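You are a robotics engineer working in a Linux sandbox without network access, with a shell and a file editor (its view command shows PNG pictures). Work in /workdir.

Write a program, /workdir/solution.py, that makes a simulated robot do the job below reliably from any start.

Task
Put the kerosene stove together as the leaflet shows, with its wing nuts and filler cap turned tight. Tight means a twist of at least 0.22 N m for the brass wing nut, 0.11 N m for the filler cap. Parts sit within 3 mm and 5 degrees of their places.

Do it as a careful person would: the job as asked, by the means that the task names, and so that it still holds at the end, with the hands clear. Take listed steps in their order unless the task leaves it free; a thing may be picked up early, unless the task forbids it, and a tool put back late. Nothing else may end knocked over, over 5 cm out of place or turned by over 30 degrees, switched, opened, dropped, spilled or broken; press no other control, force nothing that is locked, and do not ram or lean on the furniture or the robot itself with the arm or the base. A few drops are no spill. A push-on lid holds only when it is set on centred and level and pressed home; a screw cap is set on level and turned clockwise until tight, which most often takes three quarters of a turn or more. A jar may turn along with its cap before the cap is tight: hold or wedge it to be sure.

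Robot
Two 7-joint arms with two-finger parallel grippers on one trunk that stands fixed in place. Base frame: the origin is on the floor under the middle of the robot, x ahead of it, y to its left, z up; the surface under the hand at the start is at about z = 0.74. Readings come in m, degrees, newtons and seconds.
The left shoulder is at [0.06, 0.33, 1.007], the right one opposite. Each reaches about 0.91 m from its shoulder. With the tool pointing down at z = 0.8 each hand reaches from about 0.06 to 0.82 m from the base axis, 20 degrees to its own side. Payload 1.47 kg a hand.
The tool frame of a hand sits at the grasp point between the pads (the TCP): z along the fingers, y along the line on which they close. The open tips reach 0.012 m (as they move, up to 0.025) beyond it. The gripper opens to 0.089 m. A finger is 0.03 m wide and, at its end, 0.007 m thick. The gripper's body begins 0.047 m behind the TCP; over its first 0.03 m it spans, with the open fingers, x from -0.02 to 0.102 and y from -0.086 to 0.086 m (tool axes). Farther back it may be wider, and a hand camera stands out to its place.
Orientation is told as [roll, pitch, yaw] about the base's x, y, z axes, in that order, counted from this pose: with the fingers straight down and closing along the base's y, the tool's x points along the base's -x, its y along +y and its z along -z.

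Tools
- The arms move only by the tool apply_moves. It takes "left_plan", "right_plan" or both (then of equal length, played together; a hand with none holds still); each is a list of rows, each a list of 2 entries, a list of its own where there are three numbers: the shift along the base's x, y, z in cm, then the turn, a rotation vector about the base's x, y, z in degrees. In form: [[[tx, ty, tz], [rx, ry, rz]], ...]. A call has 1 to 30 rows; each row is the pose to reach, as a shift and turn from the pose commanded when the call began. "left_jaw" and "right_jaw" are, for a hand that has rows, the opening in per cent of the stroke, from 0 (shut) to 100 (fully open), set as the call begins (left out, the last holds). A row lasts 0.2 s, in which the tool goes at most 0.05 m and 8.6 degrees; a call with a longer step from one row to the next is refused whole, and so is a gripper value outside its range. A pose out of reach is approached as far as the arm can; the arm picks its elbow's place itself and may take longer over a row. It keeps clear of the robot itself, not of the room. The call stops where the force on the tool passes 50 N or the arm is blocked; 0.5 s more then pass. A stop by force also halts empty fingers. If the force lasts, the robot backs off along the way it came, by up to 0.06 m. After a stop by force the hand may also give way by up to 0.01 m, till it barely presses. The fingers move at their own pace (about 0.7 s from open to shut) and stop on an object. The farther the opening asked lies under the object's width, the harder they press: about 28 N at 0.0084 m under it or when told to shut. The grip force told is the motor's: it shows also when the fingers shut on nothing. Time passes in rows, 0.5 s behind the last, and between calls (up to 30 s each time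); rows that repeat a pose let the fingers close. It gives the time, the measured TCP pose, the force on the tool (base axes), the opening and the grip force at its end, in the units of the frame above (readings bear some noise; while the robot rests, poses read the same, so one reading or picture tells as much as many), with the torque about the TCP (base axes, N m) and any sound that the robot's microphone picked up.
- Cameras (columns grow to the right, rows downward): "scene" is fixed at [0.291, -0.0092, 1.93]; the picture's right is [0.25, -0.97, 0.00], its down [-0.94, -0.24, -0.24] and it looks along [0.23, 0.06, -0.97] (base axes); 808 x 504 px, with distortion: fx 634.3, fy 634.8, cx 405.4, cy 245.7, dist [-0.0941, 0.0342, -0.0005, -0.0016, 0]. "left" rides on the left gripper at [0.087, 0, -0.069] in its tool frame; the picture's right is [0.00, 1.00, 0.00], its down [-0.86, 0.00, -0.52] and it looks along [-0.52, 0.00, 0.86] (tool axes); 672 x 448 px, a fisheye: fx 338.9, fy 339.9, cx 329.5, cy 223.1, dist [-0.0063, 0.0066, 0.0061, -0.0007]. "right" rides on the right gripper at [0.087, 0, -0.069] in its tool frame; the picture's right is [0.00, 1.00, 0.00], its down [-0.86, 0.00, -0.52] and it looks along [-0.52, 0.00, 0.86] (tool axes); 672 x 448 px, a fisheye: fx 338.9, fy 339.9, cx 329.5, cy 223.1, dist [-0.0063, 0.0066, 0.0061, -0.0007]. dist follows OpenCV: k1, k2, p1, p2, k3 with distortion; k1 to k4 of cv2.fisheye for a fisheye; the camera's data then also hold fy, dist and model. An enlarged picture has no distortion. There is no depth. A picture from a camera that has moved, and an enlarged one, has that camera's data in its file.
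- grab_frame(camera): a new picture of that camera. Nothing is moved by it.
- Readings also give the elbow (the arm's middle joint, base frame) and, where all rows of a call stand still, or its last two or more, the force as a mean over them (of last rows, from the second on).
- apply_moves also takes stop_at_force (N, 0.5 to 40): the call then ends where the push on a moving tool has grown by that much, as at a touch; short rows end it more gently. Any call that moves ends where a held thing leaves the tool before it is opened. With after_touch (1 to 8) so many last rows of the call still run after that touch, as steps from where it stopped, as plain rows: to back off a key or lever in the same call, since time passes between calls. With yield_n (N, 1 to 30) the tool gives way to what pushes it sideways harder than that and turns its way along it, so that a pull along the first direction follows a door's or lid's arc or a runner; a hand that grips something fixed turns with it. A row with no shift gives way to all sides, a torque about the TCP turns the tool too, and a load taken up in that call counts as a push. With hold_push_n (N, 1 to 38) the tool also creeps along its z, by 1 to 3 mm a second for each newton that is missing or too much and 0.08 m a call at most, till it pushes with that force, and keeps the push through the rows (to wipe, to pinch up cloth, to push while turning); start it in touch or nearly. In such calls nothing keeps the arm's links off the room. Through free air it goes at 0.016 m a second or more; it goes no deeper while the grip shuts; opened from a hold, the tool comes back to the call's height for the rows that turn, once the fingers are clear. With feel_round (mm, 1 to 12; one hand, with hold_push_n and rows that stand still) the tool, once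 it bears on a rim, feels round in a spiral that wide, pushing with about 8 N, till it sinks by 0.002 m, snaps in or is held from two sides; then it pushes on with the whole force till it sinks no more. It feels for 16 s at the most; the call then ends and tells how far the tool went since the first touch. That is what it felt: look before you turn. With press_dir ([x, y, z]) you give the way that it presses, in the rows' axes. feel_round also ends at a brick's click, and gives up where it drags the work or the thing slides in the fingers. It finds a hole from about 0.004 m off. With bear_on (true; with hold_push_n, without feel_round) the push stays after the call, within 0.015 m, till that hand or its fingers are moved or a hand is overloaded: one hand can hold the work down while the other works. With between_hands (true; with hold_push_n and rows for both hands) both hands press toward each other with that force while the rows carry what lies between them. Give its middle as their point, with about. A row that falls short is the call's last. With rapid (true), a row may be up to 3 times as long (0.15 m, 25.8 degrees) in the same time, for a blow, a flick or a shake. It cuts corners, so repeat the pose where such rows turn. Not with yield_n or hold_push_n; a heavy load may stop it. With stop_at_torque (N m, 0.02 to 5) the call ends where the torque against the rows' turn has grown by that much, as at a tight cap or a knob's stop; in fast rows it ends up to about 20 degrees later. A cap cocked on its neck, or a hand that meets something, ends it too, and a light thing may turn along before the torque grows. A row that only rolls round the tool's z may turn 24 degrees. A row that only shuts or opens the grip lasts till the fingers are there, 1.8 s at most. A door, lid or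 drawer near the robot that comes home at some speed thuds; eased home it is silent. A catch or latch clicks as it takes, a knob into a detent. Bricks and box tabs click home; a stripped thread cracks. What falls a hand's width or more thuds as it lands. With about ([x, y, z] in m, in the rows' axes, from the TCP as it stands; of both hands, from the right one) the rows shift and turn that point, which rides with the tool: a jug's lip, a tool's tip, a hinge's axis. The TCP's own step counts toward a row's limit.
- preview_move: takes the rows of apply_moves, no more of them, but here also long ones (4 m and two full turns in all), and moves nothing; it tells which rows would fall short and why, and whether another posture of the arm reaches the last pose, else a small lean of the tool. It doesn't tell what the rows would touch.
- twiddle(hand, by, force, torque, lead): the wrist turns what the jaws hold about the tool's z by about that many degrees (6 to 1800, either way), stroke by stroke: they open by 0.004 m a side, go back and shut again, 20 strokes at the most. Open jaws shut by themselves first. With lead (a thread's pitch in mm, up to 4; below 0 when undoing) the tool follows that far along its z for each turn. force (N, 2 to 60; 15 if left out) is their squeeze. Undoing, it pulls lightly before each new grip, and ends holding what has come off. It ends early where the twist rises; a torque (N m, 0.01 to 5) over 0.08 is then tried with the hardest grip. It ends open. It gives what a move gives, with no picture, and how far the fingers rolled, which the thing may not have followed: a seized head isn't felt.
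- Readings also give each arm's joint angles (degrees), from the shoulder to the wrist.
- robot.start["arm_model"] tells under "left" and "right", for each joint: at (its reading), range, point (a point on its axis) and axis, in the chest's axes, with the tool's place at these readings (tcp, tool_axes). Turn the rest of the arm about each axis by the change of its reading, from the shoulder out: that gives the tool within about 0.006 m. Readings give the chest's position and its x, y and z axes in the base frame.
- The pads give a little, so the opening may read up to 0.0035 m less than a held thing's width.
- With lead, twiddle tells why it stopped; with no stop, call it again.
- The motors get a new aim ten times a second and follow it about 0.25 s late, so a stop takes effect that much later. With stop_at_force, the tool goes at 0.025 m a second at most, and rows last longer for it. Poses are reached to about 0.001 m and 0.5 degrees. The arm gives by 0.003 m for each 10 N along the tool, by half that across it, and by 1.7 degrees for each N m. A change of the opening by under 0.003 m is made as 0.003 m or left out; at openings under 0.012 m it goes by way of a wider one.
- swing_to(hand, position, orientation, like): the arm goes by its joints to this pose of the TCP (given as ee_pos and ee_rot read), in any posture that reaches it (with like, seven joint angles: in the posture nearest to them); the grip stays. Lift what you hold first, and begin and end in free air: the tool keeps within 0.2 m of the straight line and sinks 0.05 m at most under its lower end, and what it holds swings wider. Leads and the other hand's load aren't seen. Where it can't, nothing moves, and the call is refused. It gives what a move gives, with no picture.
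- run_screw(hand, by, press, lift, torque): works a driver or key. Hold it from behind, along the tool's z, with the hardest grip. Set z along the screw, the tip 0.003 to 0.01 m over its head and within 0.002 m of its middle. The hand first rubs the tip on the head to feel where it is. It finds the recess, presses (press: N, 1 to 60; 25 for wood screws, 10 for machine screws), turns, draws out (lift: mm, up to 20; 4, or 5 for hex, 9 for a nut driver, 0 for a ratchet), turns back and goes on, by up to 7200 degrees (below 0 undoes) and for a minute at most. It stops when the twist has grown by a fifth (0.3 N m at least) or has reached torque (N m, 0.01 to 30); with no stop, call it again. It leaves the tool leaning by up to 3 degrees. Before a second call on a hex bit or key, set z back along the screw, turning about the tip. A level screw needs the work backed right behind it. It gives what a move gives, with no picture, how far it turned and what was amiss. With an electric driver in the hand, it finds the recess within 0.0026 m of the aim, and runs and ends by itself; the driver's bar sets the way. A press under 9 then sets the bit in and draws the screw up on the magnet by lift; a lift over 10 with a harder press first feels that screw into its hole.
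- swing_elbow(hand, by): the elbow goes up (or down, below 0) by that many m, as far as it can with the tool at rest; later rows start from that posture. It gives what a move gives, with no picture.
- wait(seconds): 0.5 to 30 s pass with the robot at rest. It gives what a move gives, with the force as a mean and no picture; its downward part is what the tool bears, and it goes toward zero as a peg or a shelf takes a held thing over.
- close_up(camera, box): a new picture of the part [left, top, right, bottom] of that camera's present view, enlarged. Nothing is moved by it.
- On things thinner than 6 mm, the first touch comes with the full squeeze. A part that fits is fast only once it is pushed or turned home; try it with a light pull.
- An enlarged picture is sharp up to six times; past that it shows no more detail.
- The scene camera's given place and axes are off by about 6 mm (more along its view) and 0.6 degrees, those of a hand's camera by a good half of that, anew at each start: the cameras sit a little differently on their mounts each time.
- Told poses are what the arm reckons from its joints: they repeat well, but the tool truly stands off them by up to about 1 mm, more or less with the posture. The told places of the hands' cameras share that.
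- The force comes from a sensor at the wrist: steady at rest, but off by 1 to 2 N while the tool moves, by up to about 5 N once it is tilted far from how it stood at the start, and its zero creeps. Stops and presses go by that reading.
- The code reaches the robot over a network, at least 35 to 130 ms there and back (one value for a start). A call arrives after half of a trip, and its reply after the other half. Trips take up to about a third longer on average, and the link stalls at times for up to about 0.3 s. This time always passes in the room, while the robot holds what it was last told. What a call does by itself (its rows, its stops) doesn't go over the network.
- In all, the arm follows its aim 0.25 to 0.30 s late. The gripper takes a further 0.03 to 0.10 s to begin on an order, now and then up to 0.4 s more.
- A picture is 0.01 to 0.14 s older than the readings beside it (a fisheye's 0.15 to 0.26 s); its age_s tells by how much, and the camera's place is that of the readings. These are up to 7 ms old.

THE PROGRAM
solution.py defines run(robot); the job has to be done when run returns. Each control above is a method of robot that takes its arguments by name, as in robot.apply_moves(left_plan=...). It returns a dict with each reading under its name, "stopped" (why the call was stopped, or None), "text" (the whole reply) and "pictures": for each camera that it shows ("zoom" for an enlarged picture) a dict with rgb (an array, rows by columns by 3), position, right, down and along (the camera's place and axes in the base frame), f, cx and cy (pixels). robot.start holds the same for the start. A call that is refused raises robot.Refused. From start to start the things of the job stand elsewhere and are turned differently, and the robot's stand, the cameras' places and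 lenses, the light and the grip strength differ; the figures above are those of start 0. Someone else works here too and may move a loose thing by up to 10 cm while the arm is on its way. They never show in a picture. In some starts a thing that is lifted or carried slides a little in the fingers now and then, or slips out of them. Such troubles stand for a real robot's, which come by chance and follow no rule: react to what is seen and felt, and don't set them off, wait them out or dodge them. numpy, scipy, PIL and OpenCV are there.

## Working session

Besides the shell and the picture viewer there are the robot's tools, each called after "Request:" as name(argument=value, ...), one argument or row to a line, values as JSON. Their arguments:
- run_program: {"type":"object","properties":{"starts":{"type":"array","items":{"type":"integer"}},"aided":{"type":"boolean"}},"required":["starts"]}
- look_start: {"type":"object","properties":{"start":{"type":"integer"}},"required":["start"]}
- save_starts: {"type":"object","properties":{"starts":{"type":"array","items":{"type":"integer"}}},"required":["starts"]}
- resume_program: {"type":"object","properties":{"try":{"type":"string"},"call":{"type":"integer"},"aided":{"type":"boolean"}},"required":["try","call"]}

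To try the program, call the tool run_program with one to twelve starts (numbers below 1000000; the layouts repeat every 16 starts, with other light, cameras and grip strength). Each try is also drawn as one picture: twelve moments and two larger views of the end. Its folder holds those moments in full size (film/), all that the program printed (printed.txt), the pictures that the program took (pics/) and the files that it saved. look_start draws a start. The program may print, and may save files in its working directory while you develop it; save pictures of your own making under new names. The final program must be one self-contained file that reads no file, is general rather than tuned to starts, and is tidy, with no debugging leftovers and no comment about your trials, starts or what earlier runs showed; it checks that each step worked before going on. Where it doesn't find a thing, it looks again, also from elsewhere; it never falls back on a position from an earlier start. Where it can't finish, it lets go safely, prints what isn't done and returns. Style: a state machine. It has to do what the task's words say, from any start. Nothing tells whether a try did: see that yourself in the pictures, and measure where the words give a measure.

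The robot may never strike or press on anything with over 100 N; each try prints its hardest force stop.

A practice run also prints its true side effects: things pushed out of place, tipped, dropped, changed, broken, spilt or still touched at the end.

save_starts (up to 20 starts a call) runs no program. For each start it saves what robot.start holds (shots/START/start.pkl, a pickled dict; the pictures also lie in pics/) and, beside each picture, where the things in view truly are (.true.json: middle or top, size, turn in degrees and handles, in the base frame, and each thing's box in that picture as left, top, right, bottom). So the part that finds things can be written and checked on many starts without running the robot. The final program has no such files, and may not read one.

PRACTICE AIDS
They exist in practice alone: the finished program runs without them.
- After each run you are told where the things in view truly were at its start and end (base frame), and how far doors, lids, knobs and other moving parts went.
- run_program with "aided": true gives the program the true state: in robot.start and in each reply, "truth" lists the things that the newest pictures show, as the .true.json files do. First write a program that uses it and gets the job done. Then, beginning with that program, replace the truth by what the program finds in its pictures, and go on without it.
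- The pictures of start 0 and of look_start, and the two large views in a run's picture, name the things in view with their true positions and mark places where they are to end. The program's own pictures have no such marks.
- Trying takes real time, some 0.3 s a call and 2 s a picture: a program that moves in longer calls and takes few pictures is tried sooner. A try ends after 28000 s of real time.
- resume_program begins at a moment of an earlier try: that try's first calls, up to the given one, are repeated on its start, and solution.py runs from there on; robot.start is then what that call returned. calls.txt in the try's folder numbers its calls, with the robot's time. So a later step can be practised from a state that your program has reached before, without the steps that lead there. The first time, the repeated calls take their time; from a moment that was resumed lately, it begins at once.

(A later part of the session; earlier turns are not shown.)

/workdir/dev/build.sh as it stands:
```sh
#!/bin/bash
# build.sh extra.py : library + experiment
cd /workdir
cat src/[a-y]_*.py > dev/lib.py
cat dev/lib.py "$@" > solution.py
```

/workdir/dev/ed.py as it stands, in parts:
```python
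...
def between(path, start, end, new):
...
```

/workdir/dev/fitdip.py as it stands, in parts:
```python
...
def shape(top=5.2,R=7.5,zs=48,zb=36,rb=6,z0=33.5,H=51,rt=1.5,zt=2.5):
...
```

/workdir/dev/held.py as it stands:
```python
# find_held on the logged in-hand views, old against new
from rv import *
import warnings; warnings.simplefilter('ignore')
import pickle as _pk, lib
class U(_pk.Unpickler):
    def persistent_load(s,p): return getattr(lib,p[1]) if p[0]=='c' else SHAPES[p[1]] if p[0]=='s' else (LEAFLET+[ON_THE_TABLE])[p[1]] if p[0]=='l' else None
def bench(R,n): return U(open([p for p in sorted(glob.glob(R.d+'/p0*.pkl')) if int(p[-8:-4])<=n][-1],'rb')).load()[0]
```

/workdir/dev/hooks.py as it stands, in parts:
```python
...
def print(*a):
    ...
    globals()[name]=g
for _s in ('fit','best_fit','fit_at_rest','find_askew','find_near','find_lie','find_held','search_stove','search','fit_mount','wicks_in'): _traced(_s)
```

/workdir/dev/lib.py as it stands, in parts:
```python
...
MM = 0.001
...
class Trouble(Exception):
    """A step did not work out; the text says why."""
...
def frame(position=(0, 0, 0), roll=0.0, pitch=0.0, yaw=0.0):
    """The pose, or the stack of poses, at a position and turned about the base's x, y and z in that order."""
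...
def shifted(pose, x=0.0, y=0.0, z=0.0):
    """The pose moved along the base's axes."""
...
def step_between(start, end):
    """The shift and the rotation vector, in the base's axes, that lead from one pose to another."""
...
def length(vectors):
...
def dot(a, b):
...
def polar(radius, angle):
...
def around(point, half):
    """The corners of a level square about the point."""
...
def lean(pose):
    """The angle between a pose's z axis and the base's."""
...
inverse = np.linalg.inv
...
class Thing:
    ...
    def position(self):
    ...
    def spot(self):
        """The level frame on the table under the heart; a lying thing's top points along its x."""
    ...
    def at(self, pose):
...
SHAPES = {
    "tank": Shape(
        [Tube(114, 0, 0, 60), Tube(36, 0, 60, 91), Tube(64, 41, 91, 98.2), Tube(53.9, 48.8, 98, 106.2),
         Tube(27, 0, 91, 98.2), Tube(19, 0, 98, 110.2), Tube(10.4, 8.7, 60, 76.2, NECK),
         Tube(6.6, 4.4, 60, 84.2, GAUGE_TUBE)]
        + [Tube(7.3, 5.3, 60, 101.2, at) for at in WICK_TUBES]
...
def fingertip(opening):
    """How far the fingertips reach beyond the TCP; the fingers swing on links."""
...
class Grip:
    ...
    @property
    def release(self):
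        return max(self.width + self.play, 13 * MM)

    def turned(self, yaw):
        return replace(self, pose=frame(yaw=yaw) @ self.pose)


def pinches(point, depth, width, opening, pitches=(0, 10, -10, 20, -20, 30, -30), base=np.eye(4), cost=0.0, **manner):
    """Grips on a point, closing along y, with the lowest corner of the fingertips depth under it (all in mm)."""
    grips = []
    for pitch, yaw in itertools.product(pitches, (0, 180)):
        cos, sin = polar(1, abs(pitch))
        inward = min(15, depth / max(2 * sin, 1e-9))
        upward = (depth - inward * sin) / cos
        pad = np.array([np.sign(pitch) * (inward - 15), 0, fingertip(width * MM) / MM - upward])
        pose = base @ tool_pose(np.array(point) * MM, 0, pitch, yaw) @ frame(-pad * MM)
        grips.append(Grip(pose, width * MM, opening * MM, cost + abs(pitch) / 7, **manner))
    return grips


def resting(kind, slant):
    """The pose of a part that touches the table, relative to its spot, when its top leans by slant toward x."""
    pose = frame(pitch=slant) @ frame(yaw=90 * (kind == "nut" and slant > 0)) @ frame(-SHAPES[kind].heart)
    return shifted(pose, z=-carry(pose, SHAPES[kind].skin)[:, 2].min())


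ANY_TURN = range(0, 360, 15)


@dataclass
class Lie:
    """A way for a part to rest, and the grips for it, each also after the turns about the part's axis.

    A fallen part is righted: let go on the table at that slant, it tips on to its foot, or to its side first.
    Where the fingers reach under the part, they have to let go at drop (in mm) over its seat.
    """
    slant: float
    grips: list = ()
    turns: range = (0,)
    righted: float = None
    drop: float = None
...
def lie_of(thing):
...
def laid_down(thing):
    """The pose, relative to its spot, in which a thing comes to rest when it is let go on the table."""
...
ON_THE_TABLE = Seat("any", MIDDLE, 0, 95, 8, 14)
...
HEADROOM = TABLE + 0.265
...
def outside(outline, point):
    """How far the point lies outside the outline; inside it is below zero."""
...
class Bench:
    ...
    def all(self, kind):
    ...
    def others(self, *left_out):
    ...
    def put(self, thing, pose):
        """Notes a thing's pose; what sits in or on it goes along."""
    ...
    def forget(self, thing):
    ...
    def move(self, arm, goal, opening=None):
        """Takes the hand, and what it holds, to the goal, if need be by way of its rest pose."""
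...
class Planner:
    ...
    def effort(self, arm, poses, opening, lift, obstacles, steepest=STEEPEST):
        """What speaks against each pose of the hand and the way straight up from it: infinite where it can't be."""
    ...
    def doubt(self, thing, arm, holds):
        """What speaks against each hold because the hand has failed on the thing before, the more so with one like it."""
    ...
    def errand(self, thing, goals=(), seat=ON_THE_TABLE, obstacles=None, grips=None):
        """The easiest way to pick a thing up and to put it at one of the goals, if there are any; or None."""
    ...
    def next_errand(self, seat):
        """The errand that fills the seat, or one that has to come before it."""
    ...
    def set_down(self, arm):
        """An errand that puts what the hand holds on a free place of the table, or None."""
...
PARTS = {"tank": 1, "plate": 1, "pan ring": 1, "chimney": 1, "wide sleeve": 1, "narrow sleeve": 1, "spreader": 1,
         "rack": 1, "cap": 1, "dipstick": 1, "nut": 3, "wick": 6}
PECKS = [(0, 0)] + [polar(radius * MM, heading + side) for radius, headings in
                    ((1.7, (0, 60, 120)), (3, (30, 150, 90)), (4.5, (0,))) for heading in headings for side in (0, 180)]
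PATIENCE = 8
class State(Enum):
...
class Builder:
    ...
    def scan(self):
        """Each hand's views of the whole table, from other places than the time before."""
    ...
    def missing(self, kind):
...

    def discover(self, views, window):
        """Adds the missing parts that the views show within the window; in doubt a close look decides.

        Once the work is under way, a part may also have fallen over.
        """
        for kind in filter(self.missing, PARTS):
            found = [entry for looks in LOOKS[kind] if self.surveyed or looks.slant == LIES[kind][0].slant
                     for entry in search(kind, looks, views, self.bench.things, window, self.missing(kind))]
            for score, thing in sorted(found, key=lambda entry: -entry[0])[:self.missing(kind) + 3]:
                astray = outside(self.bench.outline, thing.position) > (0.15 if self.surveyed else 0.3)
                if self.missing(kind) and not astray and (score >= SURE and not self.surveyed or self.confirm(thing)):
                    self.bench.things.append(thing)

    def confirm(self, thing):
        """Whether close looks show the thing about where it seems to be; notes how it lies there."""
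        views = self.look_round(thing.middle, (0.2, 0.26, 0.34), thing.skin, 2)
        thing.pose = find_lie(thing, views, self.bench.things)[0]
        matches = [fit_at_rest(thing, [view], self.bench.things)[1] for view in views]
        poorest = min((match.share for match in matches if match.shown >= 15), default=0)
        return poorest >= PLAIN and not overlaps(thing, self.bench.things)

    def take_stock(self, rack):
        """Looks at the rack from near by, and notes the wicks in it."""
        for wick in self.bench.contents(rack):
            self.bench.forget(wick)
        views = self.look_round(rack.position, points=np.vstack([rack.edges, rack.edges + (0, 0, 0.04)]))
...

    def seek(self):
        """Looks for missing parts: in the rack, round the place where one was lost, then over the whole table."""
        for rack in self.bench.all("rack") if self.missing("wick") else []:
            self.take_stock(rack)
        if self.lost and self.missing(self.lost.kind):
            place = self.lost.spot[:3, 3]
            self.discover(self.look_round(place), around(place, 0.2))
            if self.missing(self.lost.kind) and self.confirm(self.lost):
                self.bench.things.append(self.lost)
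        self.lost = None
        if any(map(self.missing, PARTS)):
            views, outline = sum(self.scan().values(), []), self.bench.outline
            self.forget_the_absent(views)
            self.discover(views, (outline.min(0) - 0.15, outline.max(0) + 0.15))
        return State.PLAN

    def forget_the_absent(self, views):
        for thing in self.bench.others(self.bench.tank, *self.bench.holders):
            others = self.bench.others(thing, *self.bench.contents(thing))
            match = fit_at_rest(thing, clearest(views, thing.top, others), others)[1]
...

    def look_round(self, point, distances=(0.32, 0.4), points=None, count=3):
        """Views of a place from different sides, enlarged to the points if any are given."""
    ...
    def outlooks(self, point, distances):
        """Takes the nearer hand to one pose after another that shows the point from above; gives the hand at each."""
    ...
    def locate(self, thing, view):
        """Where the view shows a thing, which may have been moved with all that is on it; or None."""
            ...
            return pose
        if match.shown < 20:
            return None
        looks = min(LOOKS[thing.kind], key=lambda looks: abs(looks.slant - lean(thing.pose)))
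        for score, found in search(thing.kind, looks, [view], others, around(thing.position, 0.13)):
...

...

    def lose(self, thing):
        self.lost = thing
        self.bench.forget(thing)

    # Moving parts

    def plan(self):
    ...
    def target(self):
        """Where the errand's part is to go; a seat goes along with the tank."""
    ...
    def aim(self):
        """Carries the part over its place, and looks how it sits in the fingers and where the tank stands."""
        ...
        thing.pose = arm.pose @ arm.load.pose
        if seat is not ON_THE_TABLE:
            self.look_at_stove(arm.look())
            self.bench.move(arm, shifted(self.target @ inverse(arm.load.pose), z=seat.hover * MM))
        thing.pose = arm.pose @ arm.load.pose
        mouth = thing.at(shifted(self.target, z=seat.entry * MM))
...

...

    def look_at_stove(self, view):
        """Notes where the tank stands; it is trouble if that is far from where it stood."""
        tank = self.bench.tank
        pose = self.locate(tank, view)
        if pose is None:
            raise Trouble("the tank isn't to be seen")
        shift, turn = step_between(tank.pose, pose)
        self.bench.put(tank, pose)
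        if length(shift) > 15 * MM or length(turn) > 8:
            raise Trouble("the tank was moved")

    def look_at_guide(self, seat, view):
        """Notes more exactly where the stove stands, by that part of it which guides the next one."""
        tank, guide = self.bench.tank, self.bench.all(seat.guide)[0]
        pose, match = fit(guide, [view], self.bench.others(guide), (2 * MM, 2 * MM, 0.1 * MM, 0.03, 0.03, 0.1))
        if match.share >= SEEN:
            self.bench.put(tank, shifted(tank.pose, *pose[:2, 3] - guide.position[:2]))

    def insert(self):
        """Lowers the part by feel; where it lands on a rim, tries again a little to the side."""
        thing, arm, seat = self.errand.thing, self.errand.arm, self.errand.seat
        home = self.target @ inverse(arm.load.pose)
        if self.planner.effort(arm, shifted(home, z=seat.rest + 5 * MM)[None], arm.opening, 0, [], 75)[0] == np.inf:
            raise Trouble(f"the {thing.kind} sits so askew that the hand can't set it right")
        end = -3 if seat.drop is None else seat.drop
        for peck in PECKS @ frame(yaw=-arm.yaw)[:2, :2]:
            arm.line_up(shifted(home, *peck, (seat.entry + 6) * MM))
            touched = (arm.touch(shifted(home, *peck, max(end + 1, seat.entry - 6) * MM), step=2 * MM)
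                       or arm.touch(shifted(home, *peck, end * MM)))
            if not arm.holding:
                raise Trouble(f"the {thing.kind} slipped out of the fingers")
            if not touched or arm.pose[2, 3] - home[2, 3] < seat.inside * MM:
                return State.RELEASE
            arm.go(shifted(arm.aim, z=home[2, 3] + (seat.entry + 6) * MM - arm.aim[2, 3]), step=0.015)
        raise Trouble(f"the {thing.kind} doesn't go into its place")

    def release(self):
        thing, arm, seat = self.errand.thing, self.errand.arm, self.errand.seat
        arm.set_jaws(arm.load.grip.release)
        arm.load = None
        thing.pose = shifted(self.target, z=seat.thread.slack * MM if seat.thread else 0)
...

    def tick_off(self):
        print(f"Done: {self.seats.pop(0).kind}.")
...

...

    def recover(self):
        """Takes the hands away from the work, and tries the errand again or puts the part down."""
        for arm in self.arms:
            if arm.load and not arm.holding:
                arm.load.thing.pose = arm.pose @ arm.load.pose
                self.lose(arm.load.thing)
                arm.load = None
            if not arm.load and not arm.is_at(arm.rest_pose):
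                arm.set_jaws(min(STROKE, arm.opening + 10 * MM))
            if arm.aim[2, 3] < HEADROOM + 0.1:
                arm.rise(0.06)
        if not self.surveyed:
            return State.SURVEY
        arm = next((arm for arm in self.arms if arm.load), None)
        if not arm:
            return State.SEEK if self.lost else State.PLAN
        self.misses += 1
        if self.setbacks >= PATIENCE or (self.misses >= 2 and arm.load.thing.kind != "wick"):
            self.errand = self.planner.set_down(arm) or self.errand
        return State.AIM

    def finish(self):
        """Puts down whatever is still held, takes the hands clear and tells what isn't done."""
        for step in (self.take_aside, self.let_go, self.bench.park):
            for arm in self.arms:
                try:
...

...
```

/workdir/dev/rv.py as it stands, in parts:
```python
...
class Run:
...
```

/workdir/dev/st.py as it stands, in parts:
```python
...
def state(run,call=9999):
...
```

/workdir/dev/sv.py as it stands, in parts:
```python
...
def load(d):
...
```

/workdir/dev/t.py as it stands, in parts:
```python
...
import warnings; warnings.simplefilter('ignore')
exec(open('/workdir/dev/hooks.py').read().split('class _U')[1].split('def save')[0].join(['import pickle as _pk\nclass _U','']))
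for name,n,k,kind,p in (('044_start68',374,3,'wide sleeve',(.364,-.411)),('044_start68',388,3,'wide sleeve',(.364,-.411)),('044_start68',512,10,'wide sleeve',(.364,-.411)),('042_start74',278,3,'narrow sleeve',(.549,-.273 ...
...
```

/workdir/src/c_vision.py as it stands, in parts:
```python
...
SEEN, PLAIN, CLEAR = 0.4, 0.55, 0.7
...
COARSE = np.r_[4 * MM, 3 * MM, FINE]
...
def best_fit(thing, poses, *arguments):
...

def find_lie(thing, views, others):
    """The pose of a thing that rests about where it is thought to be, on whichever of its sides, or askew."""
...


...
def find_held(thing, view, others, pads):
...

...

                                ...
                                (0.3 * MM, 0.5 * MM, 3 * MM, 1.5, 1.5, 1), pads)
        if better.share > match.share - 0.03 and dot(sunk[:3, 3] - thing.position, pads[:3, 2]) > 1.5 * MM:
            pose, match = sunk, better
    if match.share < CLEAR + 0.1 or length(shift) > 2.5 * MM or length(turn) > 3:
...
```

```bash
cd /workdir && cp -r src bak/src_ctx13 && cat > /tmp/ed1.py <<'EOF'
import sys; sys.path.insert(0,'/workdir/dev'); from ed import *

between(T,'    def discover(self, views, window):','    def confirm(self, thing):','''    def discover(self, views, window):
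        """Adds the missing parts that the views show within the window; in doubt a close look decides."""
        for kind in filter(self.missing, PARTS):
            for score, thing in self.candidates(kind, views, window):
                astray = outside(self.bench.outline, thing.position) > (0.15 if self.surveyed else 0.3)
                if self.missing(kind) and not astray and (score >= SURE and not self.surveyed or self.confirm(thing)):
                    self.bench.things.append(thing)

    def candidates(self, kind, views, window):
        """What may be missing parts of a kind, each with its score.

        At first the wicks are in the rack. Once the work is under way, a part may have fallen over, or on to another.
        """
        def best(*places):
            found = [entry for area, ledge in places for looks in LOOKS[kind][:None if self.surveyed else 1]
                     for entry in search(kind, looks, views, self.bench.things, area, self.missing(kind), ledge)]
            return sorted(found, key=lambda entry: -entry[0])[:self.missing(kind) + 3]

        if self.surveyed or kind != "wick":
            yield from best((window, None))
        if self.surveyed and self.missing(kind) and SHAPES[kind].reach < 0.05:
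            yield from best(*((around(other.position, other.shape.radius), other.position[2] + LEDGES[other.kind] * MM)
                              for other in self.bench.things if other.kind in LEDGES and other.standing))

''')

between(T,'    def seek(self):','    def forget_the_absent','''    def seek(self):
        """Looks for missing parts: in the rack, round the place where one was lost, then over the whole table."""
        lost, self.lost = self.lost, None
        if lost is self.bench.tank:
            any(self.look_at_stove(arm.look()) for arm in self.outlooks(lost.top, (0.32, 0.4)))
        for rack in self.bench.all("rack") if self.missing("wick") else []:
            self.take_stock(rack)
        if lost and self.missing(lost.kind):
            place = lost.spot[:3, 3]
            self.discover(self.look_round(place), around(place, 0.2))
            if self.missing(lost.kind) and self.confirm(lost):
                self.bench.things.append(lost)
        if any(map(self.missing, PARTS)):
            views, outline = sum(self.scan().values(), []), self.bench.outline
            self.forget_the_absent(views)
            self.discover(views, (outline.min(0) - 0.15, outline.max(0) + 0.15))
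        return State.PLAN

''')

sub(T,'''        if match.shown < 20:
            return None
        looks = min(''','''        if match.shown < 20 or thing.kind == "tank":
            return None
        looks = min(''')

sub(T,'''    def lose(self, thing):
        self.lost = thing
        self.bench.forget(thing)
''','''    def lose(self, thing):
        """Notes that a thing has to be looked for; the tank is kept in mind for all that sits on it."""
        self.lost = thing
        if thing is not self.bench.tank:
            self.bench.forget(thing)
''')

sub(T,'''        if seat is not ON_THE_TABLE:
            self.look_at_stove(arm.look())
            self.bench.move(''','''        if seat is not ON_THE_TABLE:
            if not self.look_at_stove(arm.look()):
                raise Trouble("the tank isn't where it was")
            self.bench.move(''')

between(T,'    def look_at_stove(self, view):','    def release(self):','''    def look_at_stove(self, view):
        """Notes where the tank stands; tells whether that is about where it stood. Small changes count only in part."""
        tank = self.bench.tank
        pose = self.locate(tank, view)
        if pose is None:
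            return False
        shift, turn = step_between(tank.pose, pose)
        weight = 0.35 if length(shift) < 4 * MM and length(turn) < 1.5 else 1
        self.bench.put(tank, shifted(tank.pose, *weight * shift) @ frame(yaw=weight * turn[2]))
        return length(shift) < 15 * MM and length(turn) < 8

    def look_at_guide(self, seat, view):
        """Notes more exactly where the stove stands, by that part of it which guides the next one."""
        tank, guide = self.bench.tank, self.bench.all(seat.guide)[0]
        pose, match = find_exactly(guide, view, self.bench.others(guide))
        if match.share >= PLAIN + 0.05:
            self.bench.put(tank, shifted(tank.pose, *pose[:2, 3] - guide.position[:2]))

    def insert(self):
        """Lowers the part by feel; where it lands on a rim, tries again a little to the side."""
        thing, arm, seat = self.errand.thing, self.errand.arm, self.errand.seat
        home, opening = self.target @ inverse(arm.load.pose), arm.opening
        if self.planner.effort(arm, shifted(home, z=seat.rest + 5 * MM)[None], opening, 0, [], 75)[0] == np.inf:
            raise Trouble(f"the {thing.kind} sits so askew that the hand can't set it right")
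        for peck in PECKS @ frame(yaw=-arm.yaw)[:2, :2]:
            if self.lower(arm, shifted(home, *peck), seat) or not arm.holding:
                return State.RELEASE
            arm.go(shifted(arm.aim, z=home[2, 3] + (seat.entry + 6) * MM - arm.aim[2, 3]), step=0.015)
            if abs(arm.opening - opening) > 1.5 * MM:
                raise Trouble(f"the {thing.kind} has shifted in the fingers")
        raise Trouble(f"the {thing.kind} doesn't go into its place")

    @staticmethod
    def lower(arm, home, seat):
        """Takes the hand straight down toward its pose at the seat; tells whether the part went into its guide.

        A nut that stops on the point of its post gets a second push. A wide part that catches with its far side
        only twists the wrist.
        """
        def height():
            return (arm.pose[2, 3] - home[2, 3]) / MM

        end = -3 if seat.drop is None else seat.drop
        arm.line_up(shifted(home, z=(seat.entry + 6) * MM))
        torque = arm.reading("wrist_torque")
        touched = (arm.touch(shifted(home, z=max(end + 1, seat.entry - 6) * MM), step=2 * MM)
                   or arm.touch(shifted(home, z=end * MM)))
        if touched and seat.thread and seat.inside < height() < seat.entry - 1:
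            arm.touch(shifted(home, z=end * MM), step=2 * MM)
        return height() < seat.inside if touched else length(arm.reading("wrist_torque") - torque) < 0.28

''')

between(T,'    def release(self):','    def tick_off(self):','''    def release(self):
        thing, arm, seat = self.errand.thing, self.errand.arm, self.errand.seat
        load, arm.load, thing.pose = arm.load, None, self.target
        arm.set_jaws(load.grip.release)
        arm.rise(min(0.06, seat.hover * MM - seat.rest))
        if seat is not ON_THE_TABLE:
            return State.CHECK
        if abs(lean(thing.pose) - lie_of(thing).slant) < 3:
            return State.PLAN
        self.lose(thing)
        return State.SEEK

    def check(self):
        """Looks whether the part sits in its place, from other sides too if the first view leaves a doubt."""
        thing, seat = self.errand.thing, self.errand.seat
        seated = self.looks_seated(self.errand.arm)
        for arm in [] if seated else self.outlooks(thing.top, (0.22, 0.28, 0.34)):
            self.look_at_stove(arm.look())
            seated = self.looks_seated(arm)
            if seated:
                break
        if not seated:
            self.lose(thing)
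            raise Trouble(f"the {thing.kind} doesn't sit in its place")
        self.bench.holders[thing] = self.bench.tank
        if seat.thread:
            self.placed = thing
        else:
            self.tick_off()
        return State.PLAN

    def looks_seated(self, arm):
        thing, seat = self.errand.thing, self.errand.seat
        slack = seat.thread.slack * MM if seat.thread else 0
        view = arm.look(thing.at(shifted(self.target, z=slack)).skin)
        self.look_at_guide(seat, view)
        thing.pose = shifted(self.target, z=slack)
        spread = (0.7 * MM, 0.7 * MM, 3 * MM, 1.5, 1.5, 5)
        pose, match = fit(thing, [view], self.bench.others(thing), spread, reaches=COARSE)
        shift = thing.at(pose).middle - thing.middle
        return (match.share >= PLAIN and match.count >= 12 and length(shift[:2]) < 3 * MM and lean(pose) < 5
                and abs(shift[2]) < (8 if seat.thread else 3) * MM)

''')

between(T,'    def recover(self):','    def finish(self):','''    def recover(self):
        """Takes the hands away from the work, and tries the errand again or puts the part down."""
        for arm in self.arms:
            if arm.load and not arm.holding:
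                thing = arm.load.thing
                thing.pose = arm.pose @ arm.load.pose
                if length(thing.position[:2] - self.target[:2, 3]) < 5 * MM:
                    return State.RELEASE
                thing.pose, arm.load = thing.spot @ laid_down(thing), None
                self.lose(thing)
            if not arm.load and not arm.is_at(arm.rest_pose):
                arm.set_jaws(min(STROKE, arm.opening + 10 * MM))
            if arm.aim[2, 3] < HEADROOM + 0.1:
                arm.rise(0.06)
        if not self.surveyed:
            return State.SURVEY
        arm = next((arm for arm in self.arms if arm.load), None)
        if not arm:
            return State.SEEK if self.lost else State.PLAN
        self.misses += 1
        if self.setbacks >= PATIENCE or self.misses >= 2:
            self.errand = self.planner.set_down(arm) or self.errand
        return State.AIM

''')

sub(V,'''def find_lie(thing, views, others):''','''def find_exactly(thing, view, others):
    """The pose of an upright thing whose place is known within a few millimetres, and whose turn is known well."""
    spread = (2 * MM, 2 * MM, 0.1 * MM, 0.03, 0.03, 0.1)
    pose, match = fit(thing, [view], others, spread)
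    if match.share < CLEAR + 0.1:
        starts = [shifted(thing.pose, *polar(2.2 * MM, heading)) for heading in range(0, 360, 60)]
        other, better = best_fit(thing, starts, [view], others, spread)
        if better.share > match.share + 0.1:
            return other, better
    return pose, match


def find_lie(thing, views, others):''')
sub('dev/hooks.py',"'fit_at_rest','find_askew',","'fit_at_rest','find_exactly','find_askew',")
EOF
python /tmp/ed1.py && dev/build.sh dev/hooks.py && grep -n "look_at_stove\|shows_seated" src/*.py dev/*.py | head -20; grep -h "shows_seated" runs/046_*/log.txt | awk '{print $3,$4,$5,$6,$7,$8}' | python -c "
import sys,re,collections,numpy as np
d=collections.defaultdict(list)
for l in sys.stdin:
    m=re.match(r'(.*?) M\((.*?),(\d+)\) d(\S+) r(\S+)',l)
    if m: r=np.array(m[5].split(','),float); d[m[1]].append(np.hypot(r[0],r[1]))
for k,v in d.items(): print(k,len(v),np.round(np.sort(v)[-5:],1))
"
```

```text
src/g_task.py:167:            any(self.look_at_stove(arm.look()) for arm in self.outlooks(lost.top, (0.32, 0.4)))
src/g_task.py:335:            if not self.look_at_stove(arm.look()):
src/g_task.py:356:    def look_at_stove(self, view):
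src/g_task.py:424:            self.look_at_stove(arm.look())
src/g_task.py:508:            self.look_at_stove(arm.look())
dev/lib.py:2032:            any(self.look_at_stove(arm.look()) for arm in self.outlooks(lost.top, (0.32, 0.4)))
dev/lib.py:2200:            if not self.look_at_stove(arm.look()):
dev/lib.py:2221:    def look_at_stove(self, view):
dev/lib.py:2289:            self.look_at_stove(arm.look())
dev/lib.py:2373:            self.look_at_stove(arm.look())
wick 70 [0.5 0.5 0.5 0.6 0.6]
dipstick 10 [0.4 0.4 0.5 0.5 1.9]
cap 10 [0.4 0.4 0.4 0.5 1. ]
narrow sleeve 9 [0.5 0.9 1.1 1.2 1.3]
spreader 9 [0.1 0.2 0.2 0.3 1.3]
wide sleeve 9 [0.3 0.4 0.4 0.5 0.9]
chimney 9 [0.1 0.1 0.1 0.1 0.2]
plate 10 [0.6 0.8 0.9 2.1 2.4]
nut 21 [0.3 0.4 0.4 0.4 0.6]
pan ring 7 [0.3 0.3 0.5 0.5 0.6]
```

```bash
cd /workdir && cat > /tmp/ed2.py <<'EOF'
import sys; sys.path.insert(0,'/workdir/dev'); from ed import *
between(T,'    def seek(self):','    def forget_the_absent','''    def seek(self):
        """Looks for missing parts: in the rack, round the place where one was lost, then over the whole table."""
        lost = self.lost
        for arm in self.outlooks(lost.top, (0.32, 0.4)) if lost is self.bench.tank else []:
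            self.look_at_stove(arm.look())
        for rack in self.bench.all("rack") if self.missing("wick") else []:
            self.take_stock(rack)
        if lost and self.missing(lost.kind):
            place = lost.spot[:3, 3]
            self.discover(self.look_round(place), around(place, 0.2))
            if self.missing(lost.kind) and self.confirm(lost):
                self.bench.things.append(lost)
        if any(map(self.missing, PARTS)):
            views, outline = sum(self.scan().values(), []), self.bench.outline
            self.forget_the_absent(views)
            self.discover(views, (outline.min(0) - 0.15, outline.max(0) + 0.15))
        if lost and not self.missing(lost.kind):
            self.lost = None
        return State.PLAN

''')
EOF
python /tmp/ed2.py && dev/build.sh dev/hooks.py && cat > dev/held2.py <<'EOF'
from held import *
import sys
for name in sys.argv[1:]:
    R=Run(name); last=0
    pk=sorted(int(p[-8:-4]) for p in glob.glob(R.d+'/p0*.pkl'))
    for l in R.log:
        m=re.match(r'#(\d+) ',l)
        if m: last=int(m[1])
        m=re.match(r'\s*find_held look_at_load (.*?) M\((.*?),(\d+)\) d(\S+) r(\S+)',l)
        if not m: continue
        d=np.array(m[4].split(','),float)
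        if float(m[2])>=0.8 and length(d)<=1.5: continue
        c=last+1
        while c+1 in R.files: c+=1
        nx=[p for p in pk if p>c]
        if not nx or c not in R.files: continue
        b=bench(R,nx[0]); e=b.errand
        if e.thing.kind!=m[1]: continue
        v=R.view(c); hand=v.hand.pose; w=[x for x in R.moves if x[0]<c][-1][3]
        th=e.thing.at(hand@inverse(e.grip.pose)); pads=hand@frame((0,0,fingertip(w)-6*MM))
        others=[o for o in b.bench.things if o is not e.thing]
        pose,match=find_held(th,v,others,pads); s,t=step_between(th.pose,pose)
        new=s@hand[:3,:3]*1000
        if length(new-d)>1.2: print(name,c,m[1],'old',m[2],d,m[5],'new',round(match.share,2),new.round(1),(t@hand[:3,:3]).round(1),flush=True)
EOF
cd dev && (timeout 550 python held2.py $(cd ../runs; ls -d 046_*) > /tmp/h1.txt 2>&1 & timeout 550 python held2.py $(cd ../runs; ls -d 045_*) > /tmp/h2.txt 2>&1; wait; cat /tmp/h1.txt /tmp/h2.txt)
```

```text
046_start89 96 wick old 0.73 [ 1.  -0.1  0.3] 0.5,0.2,-0.0 new 0.78 [-0.9  0.1  5. ] [ 0.5 -0.9  0. ]
046_start89 282 spreader old 0.89 [ 1.6 -0.1  0.9] 0.0,1.8,0.0 new 0.86 [0.4 0.1 2.8] [-0.4  0.9 -0.2]
046_start93 741 nut old 0.83 [1.5 0.  0.9] -0.4,-1.1,0.1 new 0.79 [-0.2  0.1  2.4] [-0.5 -1.1  0.2]
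046_start94 310 spreader old 0.89 [1.3 0.2 0.8] -0.0,1.5,-0.0 new 0.97 [0.2 0.2 2. ] [-0.   0.5 -0. ]
046_start95 404 nut old 0.94 [1.7 0.3 1.6] -0.0,0.9,0.3 new 0.94 [0.  0.4 3.8] [-0.1  0.1  0.1]
046_start95 643 nut old 0.96 [1.2 0.2 1.9] 0.3,-0.1,2.1 new 0.95 [0.  0.3 3.6] [-0.3  0.3  1.8]
046_start95 691 nut old 0.90 [ 1.8 -0.   2. ] -0.1,1.5,2.7 new 0.85 [0.2 0.1 4. ] [-0.   1.1  2.6]
046_start95 707 nut old 0.95 [1.7 0.3 1.2] 0.7,-0.2,-0.4 new 0.95 [0.  0.5 3. ] [ 0.7  0.  -0.5]
046_start95 805 nut old 0.90 [-1.8 -0.2  4.7] 1.0,-8.3,-6.2 new 0.77 [-0.2 -0.3  3.9] [ 2.3 -1.2 -4.5]
046_start96 66 wick old 0.66 [-0.4 -0.1 -0.4] -0.4,0.2,-0.0 new 0.68 [-1.7 -0.   2.2] [-0.6 -1.8 -0. ]
046_start96 100 wick old 0.69 [ 0.2 -0.2 -0. ] 0.2,0.2,-0.0 new 0.72 [-2.5 -0.3  5.4] [ 0.1 -2.4  0. ]
046_start96 134 wick old 0.86 [-2.2  0.2  3.1] -0.6,-3.9,-0.0 new 0.86 [-0.4  0.3  0.5] [-0.6 -4.7 -0. ]
046_start97 102 wick old 0.87 [ 2.   0.2 -2.7] -1.0,-1.0,0.0 new 0.73 [0.6 0.2 0.1] [-0.4  0.4  0. ]
046_start97 227 dipstick old 0.75 [-0.2  0.2 -0.2] 0.2,-0.0,-0.2 new 0.83 [-0.4  0.1  1.5] [ 0.5 -0.5 -0.6]
046_start98 421 plate old 0.74 [ 1.3 -0.9  0.4] -0.4,-0.5,0.6 new 0.75 [ 0.3 -0.9  5.9] [-0.8 -0.3  0.1]
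```

```bash
cd /workdir && cat > /tmp/ed3.py <<'EOF'
import sys; sys.path.insert(0,'/workdir/dev'); from ed import *
sub(V,'''        if better.share > match.share - 0.03 and dot(sunk[:3, 3] - thing.position, pads[:3, 2]) > 1.5 * MM:
''','''        margin = -0.03 if length(shift) > 1.5 * MM else 0.1
        if better.share > match.share + margin and dot(sunk[:3, 3] - thing.position, pads[:3, 2]) > 1.5 * MM:
''')
EOF
python /tmp/ed3.py && dev/build.sh dev/hooks.py && cd dev && cat > /tmp/t92.py <<'EOF'
import sys; sys.path.insert(0,'/workdir/dev')
from st import *
import time
for run,call in (('046_start92',9999),):
    b=state(run,call); t=time.time()
    try:
        e=b.planner.next_errand(b.seats[0]); print(run,e.thing.kind,e.arm.side,e.seat.kind,e.effort,time.time()-t)
    except Trouble as x: print(run,x,time.time()-t)
EOF
python /tmp/t92.py; sed -n 1,60p mockf.py
```

```text
046_start92 wick left any 10.043685269972796 29.095300436019897
# planner on fallen parts
from mock import *
def fall(b,th,rng,lie):
    B=b.bench
    for _ in range(200):
        yaw=rng.uniform(0,360); d=rng.uniform(0,0.05)+th.shape.reach*0.8
        p=frame((*(th.position[:2]+polar(d,yaw)),TABLE),yaw=yaw+rng.uniform(-30,30))@resting(th.kind,lie.slant)
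        if all(o.distance(th.at(p).skin).min()>0.001 for o in B.others(th)) and outside(B.outline,th.at(p).middle)<0.03: th.pose=p; B.holders.pop(th,None); return True
def top(B,th,f):
    im=np.full((400,640,3),255,np.uint8); px=lambda p:np.int32(np.c_[(0.7-p[:,1])*500,(0.9-p[:,0])*500])
    cv2.polylines(im,[px(B.outline)],True,(200,200,200))
    for x in B.things: cv2.polylines(im,[px(footprint(x))],True,(0,0,255) if x is th else (0,0,0))
    for a in B.arms: cv2.circle(im,tuple(px(a.shoulder[None])[0].tolist()),5,(255,0,0))
    cv2.imwrite(f,im)
for s in map(int,sys.argv[1:]):
    b=layout(s); B=b.bench; rng=np.random.default_rng(s+int(os.environ.get('SEED',0))); out=[]; done=set()
    kinds=os.environ.get('K','wick,cap,narrow sleeve,spreader,wide sleeve,chimney,nut').split(',')
    while (e:=b.planner.fetch_tank_near()): B.put(e.thing,e.goal)
    while b.seats:
        seat=b.seats.pop(0); th=B.loose(seat.kind)[0]
        if seat.kind in kinds and (seat.kind not in done or seat.kind=='nut') and fall(b,th,rng,LIES[seat.kind][rng.integers(1,len(LIES[seat.kind]))]):
            done.add(seat.kind); o=f'{th.kind[:4]}{lean(th.pose):.0f}:'; t0=time.time()
            hid=[x for x in B.loose(seat.kind) if x is not th]; loose=B.loose; B.loose=lambda k:[x for x in loose(k) if x not in hid]
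            for n in range(6):
                try: e=b.planner.next_errand(seat)
                except Trouble as t: o+=' FAIL'; top(B,th,f'/tmp/f{s}_{len(out)}.png'); pickle.dump(([(x.kind,x.pose,x in B.holders and B.holders[x].kind) for x in B.things],B.things.index(th)),open(f'/tmp/f{s}_{len(out)}.pk','wb')); break
                o+=f" {'' if e.thing is th else e.thing.kind[:4]+':'}{e.arm.side[0]}{e.effort:.0f}/{180-lean(e.thing.pose@e.grip.pose):.0f}>{180-lean(e.goal@e.grip.pose):.0f}={lean(e.goal):.0f}"
                if e.seat is not ON_THE_TABLE: break
                B.put(e.thing,e.goal)
                if abs(lean(e.goal)-lie_of(e.thing).slant)>3: e.thing.pose=e.thing.spot@laid_down(e.thing)
            B.loose=loose; out.append(o+f' ({time.time()-t0:.0f}s)')
        th.pose=B.tank.pose@seat.pose(); B.holders[th]=B.tank
    print(s,' |'.join(out),flush=True)
```

```bash
cd /workdir/dev && cp lib.py /tmp/lib_snapshot.py && (nohup python mock.py 0 1 2 3 4 5 6 7 8 9 10 11 44 45 46 47 64 65 66 67 68 69 70 71 72 73 74 75 76 77 78 79 > /tmp/mock.txt 2>&1 &) ; (K=wick,nut nohup python mockf.py 0 1 2 3 4 5 6 7 8 9 10 11 44 45 46 47 > /tmp/mockf.txt 2>&1 &) ; sleep 45; cat /tmp/mock.txt /tmp/mockf.txt | cut -c1-300
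```

```text
0 wick:l1.0 wick:l1.3 wick:l1.5/10° wick:l1.7 wick:l1.9 wick:l1.7/10° dips:l10.1/30°>54° cap:r0.8(r75) narr:l0.2 spre:r3.2/20° wide:r4.8/10° chim:l1.5 [nut:r2.3 cpu3 by 231] [plat:l2.4>8° by 66] plat:l0.9/23°>17° nut:l1.7(l220) nut:l1.7/10°(l220) nut:l1.9(l220) pan :l0.0
0 wick90: l12/30>60=0 (1s) |nut94: r2/0>0=94 l11/45>29=20 l2/0>0=0 (7s) |nut94: r1/0>0=94 r11/45>29=20 l1/10>10=0 (7s) |nut120: r1/0>0=120 r15/55>32=33 r1/10>10=0 (9s)
```

Request:
run_program(
  starts=[100,101,102,103,104,105,106,107,108,109,110,111],
)

```text
start 100: the program crashed; ended at 175 s after 64 calls; force stops 0; side effects: stove wick is still touched; picture: runs/048_start100/film.png
truly, at the start (base frame, m): stove tank middle [0.498, 0.05, 0.845], turned -94.0 degrees; stove wick middle [0.342, 0.406, 0.778], turned -88.0 degrees; stove wick middle [0.342, 0.374, 0.778], turned -88.0 degrees; stove wick middle [0.343, 0.342, 0.778], turned -88.0 degrees; stove wick middle [0.344, 0.31, 0.778], turned -88.0 degrees; stove wick middle [0.345, 0.278, 0.778], turned -88.0 degrees; stove wick middle [0.346, 0.246, 0.778], turned -88.0 degrees; fuel dipstick middle [0.312, 0.467, 0.746], turned 71.0 degrees; narrow flame sleeve middle [0.463, -0.431, 0.774], turned 41.0 degrees; flame spreader middle [0.551, -0.403, 0.754], turned 112.0 degrees; wide flame sleeve middle [0.342, -0.399, 0.779], turned 42.0 degrees; stove chimney middle [0.335, -0.161, 0.782], turned -95.0 degrees; stove top plate middle [0.583, 0.352, 0.746], turned -77.0 degrees; pan ring middle [0.552, -0.216, 0.76], turned -95.0 degrees; brass wing nut middle [0.409, 0.457, 0.749], turned -62.0 degrees; brass wing nut middle [0.33, 0.099, 0.749], turned 156.0 degrees
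truly, at the end (base frame, m): stove tank middle [0.498, 0.05, 0.845], turned -94.0 degrees; stove wick middle [0.496, 0.014, 0.893], turned 109.0 degrees; stove wick middle [0.342, 0.374, 0.778], turned -88.0 degrees; stove wick middle [0.343, 0.342, 0.778], turned -88.0 degrees; stove wick middle [0.344, 0.31, 0.778], turned -88.0 degrees; stove wick middle [0.345, 0.278, 0.778], turned -88.0 degrees; stove wick middle [0.346, 0.246, 0.778], turned -88.0 degrees; fuel dipstick middle [0.312, 0.467, 0.746], turned 71.0 degrees; narrow flame sleeve middle [0.463, -0.431, 0.774], turned 41.0 degrees; flame spreader middle [0.551, -0.403, 0.754], turned 112.0 degrees; wide flame sleeve middle [0.342, -0.399, 0.779], turned 42.0 degrees; stove chimney middle [0.335, -0.161, 0.782], turned -95.0 degrees; stove top plate middle [0.583, 0.352, 0.746], turned -77.0 degrees; pan ring middle [0.552, -0.216, 0.76], turned -95.0 degrees; brass wing nut middle [0.409, 0.457, 0.749], turned -62.0 degrees; brass wing nut middle [0.33, 0.099, 0.749], turned 156.0 degrees
Traceback (most recent call last):
  File "solution.py", line 2462, in run
    Builder(robot).run()
    ~~~~~~~~~~~~~~~~~~^^
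  File "solution.py", line 1919, in run
    state = getattr(self, state.value)()
  File "solution.py", line 2522, in g
    r=f(self); e=self.errand
  File "solution.py", line 2212, in aim
    self.look_at_guide(seat, view)
    ~~~~~~~~~~~~~~~~~~^^^^^^^^^^^^
  File "solution.py", line 2238, in look_at_guide
    pose, match = find_exactly(guide, view, self.bench.others(guide))
                  ~~~~~~~~~~~~^^^^^^^^^^^^^^^^^^^^^^^^^^^^^^^^^^^^^^^
  File "solution.py", line 2547, in g
    if views and (who!='review' or r[1].share<SEEN): overlay(f'{who}_{thing.kind}',views[0],[thing.at(r[0])],[o for o in _B[0].bench.things if o is not thing and not(thing.kind==o.kind and thing.kind in('tank','rack','plate')) and not(thing.shape is not SHAPES[thing.kind] and o in _B[0].bench.holders)])
                                                                                   ~~~~~^^^
TypeError: 'View' object is not subscriptable

start 101: the program crashed; ended at 177 s after 65 calls; force stops 0; side effects: stove wick is still touched; picture: runs/048_start101/film.png
truly, at the start (base frame, m): stove tank middle [0.482, 0.057, 0.845], turned -90.0 degrees; stove wick middle [0.335, 0.479, 0.778], turned -82.0 degrees; stove wick middle [0.34, 0.448, 0.778], turned -82.0 degrees; stove wick middle [0.344, 0.416, 0.778], turned -82.0 degrees; stove wick middle [0.348, 0.384, 0.778], turned -82.0 degrees; stove wick middle [0.353, 0.353, 0.778], turned -82.0 degrees; stove wick middle [0.357, 0.321, 0.778], turned -82.0 degrees; fuel dipstick middle [0.324, 0.311, 0.746], turned -170.0 degrees; narrow flame sleeve middle [0.439, -0.412, 0.774], turned -22.0 degrees; flame spreader middle [0.544, -0.424, 0.754], turned 110.0 degrees; wide flame sleeve middle [0.324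, -0.384, 0.779], turned -16.0 degrees; stove chimney middle [0.342, -0.165, 0.782], turned -92.0 degrees; stove top plate middle [0.551, 0.331, 0.746], turned 93.0 degrees; pan ring middle [0.548, -0.226, 0.76], turned -102.0 degrees; brass wing nut middle [0.283, 0.193, 0.749], turned -19.0 degrees; brass wing nut middle [0.318, -0.029, 0.749], turned 110.0 degrees
truly, at the end (base frame, m): stove tank middle [0.482, 0.057, 0.845], turned -90.0 degrees; stove wick middle [0.482, 0.022, 0.892], turned 90.0 degrees; stove wick middle [0.339, 0.448, 0.778], turned -82.0 degrees; stove wick middle [0.344, 0.416, 0.778], turned -82.0 degrees; stove wick middle [0.348, 0.384, 0.778], turned -82.0 degrees; stove wick middle [0.353, 0.353, 0.778], turned -82.0 degrees; stove wick middle [0.357, 0.321, 0.778], turned -82.0 degrees; fuel dipstick middle [0.324, 0.311, 0.746], turned -170.0 degrees; narrow flame sleeve middle [0.439, -0.412, 0.774], turned -22.0 degrees; flame spreader middle [0.544, -0.424, 0.754], turned 110.0 degrees; wide flame sleeve middle [0.324, -0.384, 0.779], turned -16.0 degrees; stove chimney middle [0.342, -0.165, 0.782], turned -92.0 degrees; stove top plate middle [0.551, 0.331, 0.746], turned 93.0 degrees; pan ring middle [0.548, -0.226, 0.76], turned -102.0 degrees; brass wing nut middle [0.283, 0.193, 0.749], turned -19.0 degrees; brass wing nut middle [0.318, -0.029, 0.749], turned 110.0 degrees
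Traceback (most recent call last):
  File "solution.py", line 2462, in run
    Builder(robot).run()
    ~~~~~~~~~~~~~~~~~~^^
  File "solution.py", line 1919, in run
    state = getattr(self, state.value)()
  File "solution.py", line 2522, in g
    r=f(self); e=self.errand
  File "solution.py", line 2212, in aim
    self.look_at_guide(seat, view)
    ~~~~~~~~~~~~~~~~~~^^^^^^^^^^^^
  File "solution.py", line 2238, in look_at_guide
    pose, match = find_exactly(guide, view, self.bench.others(guide))
                  ~~~~~~~~~~~~^^^^^^^^^^^^^^^^^^^^^^^^^^^^^^^^^^^^^^^
  File "solution.py", line 2547, in g
    if views and (who!='review' or r[1].share<SEEN): overlay(f'{who}_{thing.kind}',views[0],[thing.at(r[0])],[o for o in _B[0].bench.things if o is not thing and not(thing.kind==o.kind and thing.kind in('tank','rack','plate')) and not(thing.shape is not SHAPES[thing.kind] and o in _B[0].bench.holders)])
                                                                                   ~~~~~^^^
TypeError: 'View' object is not subscriptable

start 102: the program crashed; ended at 182 s after 70 calls; force stops 0; side effects: stove wick is still touched; picture: runs/048_start102/film.png
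truly, at the start (base frame, m): stove tank middle [0.59, 0.129, 0.845], turned -90.0 degrees; stove wick middle [0.426, 0.47, 0.778], turned -94.0 degrees; stove wick middle [0.423, 0.438, 0.778], turned -94.0 degrees; stove wick middle [0.421, 0.406, 0.778], turned -94.0 degrees; stove wick middle [0.418, 0.374, 0.778], turned -94.0 degrees; stove wick middle [0.416, 0.342, 0.778], turned -94.0 degrees; stove wick middle [0.413, 0.311, 0.778], turned -94.0 degrees; fuel dipstick middle [0.455, 0.435, 0.746], turned 164.0 degrees; narrow flame sleeve middle [0.543, -0.365, 0.774], turned -111.0 degrees; flame spreader middle [0.698, -0.393, 0.754], turned -163.0 degrees; wide flame sleeve middle [0.465, -0.256, 0.779], turned -78.0 degrees; stove chimney middle [0.432, -0.109, 0.782], turned -85.0 degrees; stove top plate middle [0.66, 0.447, 0.746], turned -114.0 degrees; pan ring middle [0.656, -0.182, 0.76], turned -101.0 degrees; brass wing nut middle [0.41, 0.198, 0.749], turned -52.0 degrees; brass wing nut middle [0.39, 0.122, 0.749], turned 37.0 degrees
truly, at the end (base frame, m): stove tank middle [0.59, 0.129, 0.845], turned -90.0 degrees; stove wick middle [0.589, 0.095, 0.892], turned -90.0 degrees; stove wick middle [0.423, 0.438, 0.778], turned -94.0 degrees; stove wick middle [0.421, 0.406, 0.778], turned -94.0 degrees; stove wick middle [0.418, 0.374, 0.778], turned -94.0 degrees; stove wick middle [0.416, 0.342, 0.778], turned -94.0 degrees; stove wick middle [0.413, 0.311, 0.778], turned -94.0 degrees; fuel dipstick middle [0.455, 0.435, 0.746], turned 164.0 degrees; narrow flame sleeve middle [0.543, -0.365, 0.774], turned -111.0 degrees; flame spreader middle [0.698, -0.393, 0.754], turned -163.0 degrees; wide flame sleeve middle [0.465, -0.256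, 0.779], turned -78.0 degrees; stove chimney middle [0.432, -0.109, 0.782], turned -85.0 degrees; stove top plate middle [0.66, 0.447, 0.746], turned -114.0 degrees; pan ring middle [0.656, -0.182, 0.76], turned -101.0 degrees; brass wing nut middle [0.41, 0.198, 0.749], turned -52.0 degrees; brass wing nut middle [0.39, 0.122, 0.749], turned 37.0 degrees
Traceback (most recent call last):
  File "solution.py", line 2462, in run
    Builder(robot).run()
    ~~~~~~~~~~~~~~~~~~^^
  File "solution.py", line 1919, in run
    state = getattr(self, state.value)()
  File "solution.py", line 2522, in g
    r=f(self); e=self.errand
  File "solution.py", line 2212, in aim
    self.look_at_guide(seat, view)
    ~~~~~~~~~~~~~~~~~~^^^^^^^^^^^^
  File "solution.py", line 2238, in look_at_guide
    pose, match = find_exactly(guide, view, self.bench.others(guide))
                  ~~~~~~~~~~~~^^^^^^^^^^^^^^^^^^^^^^^^^^^^^^^^^^^^^^^
  File "solution.py", line 2547, in g
    if views and (who!='review' or r[1].share<SEEN): overlay(f'{who}_{thing.kind}',views[0],[thing.at(r[0])],[o for o in _B[0].bench.things if o is not thing and not(thing.kind==o.kind and thing.kind in('tank','rack','plate')) and not(thing.shape is not SHAPES[thing.kind] and o in _B[0].bench.holders)])
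                                                                                   ~~~~~^^^
TypeError: 'View' object is not subscriptable

start 103: the program crashed; ended at 389 s after 158 calls; force stops 0; side effects: stove wick is still touched; picture: runs/048_start103/film.png
truly, at the start (base frame, m): stove tank middle [0.625, 0.05, 0.845], turned -90.0 degrees; stove wick middle [0.503, 0.401, 0.778], turned -91.0 degrees; stove wick middle [0.502, 0.369, 0.778], turned -91.0 degrees; stove wick middle [0.502, 0.337, 0.778], turned -91.0 degrees; stove wick middle [0.501, 0.305, 0.778], turned -91.0 degrees; stove wick middle [0.5, 0.273, 0.778], turned -91.0 degrees; stove wick middle [0.499, 0.241, 0.778], turned -91.0 degrees; fuel dipstick middle [0.424, 0.472, 0.746], turned -138.0 degrees; narrow flame sleeve middle [0.773, -0.458, 0.774], turned 50.0 degrees; flame spreader middle [0.593, -0.445, 0.754], turned -96.0 degrees; wide flame sleeve middle [0.515, -0.323, 0.779], turned 160.0 degrees; stove chimney middle [0.503, -0.15, 0.782], turned -90.0 degrees; stove top plate middle [0.698, 0.352, 0.746], turned 163.0 degrees; pan ring middle [0.705, -0.215, 0.76], turned -80.0 degrees; brass wing nut middle [0.428, 0.177, 0.749], turned 95.0 degrees; brass wing nut middle [0.473, 0.127, 0.749], turned -39.0 degrees
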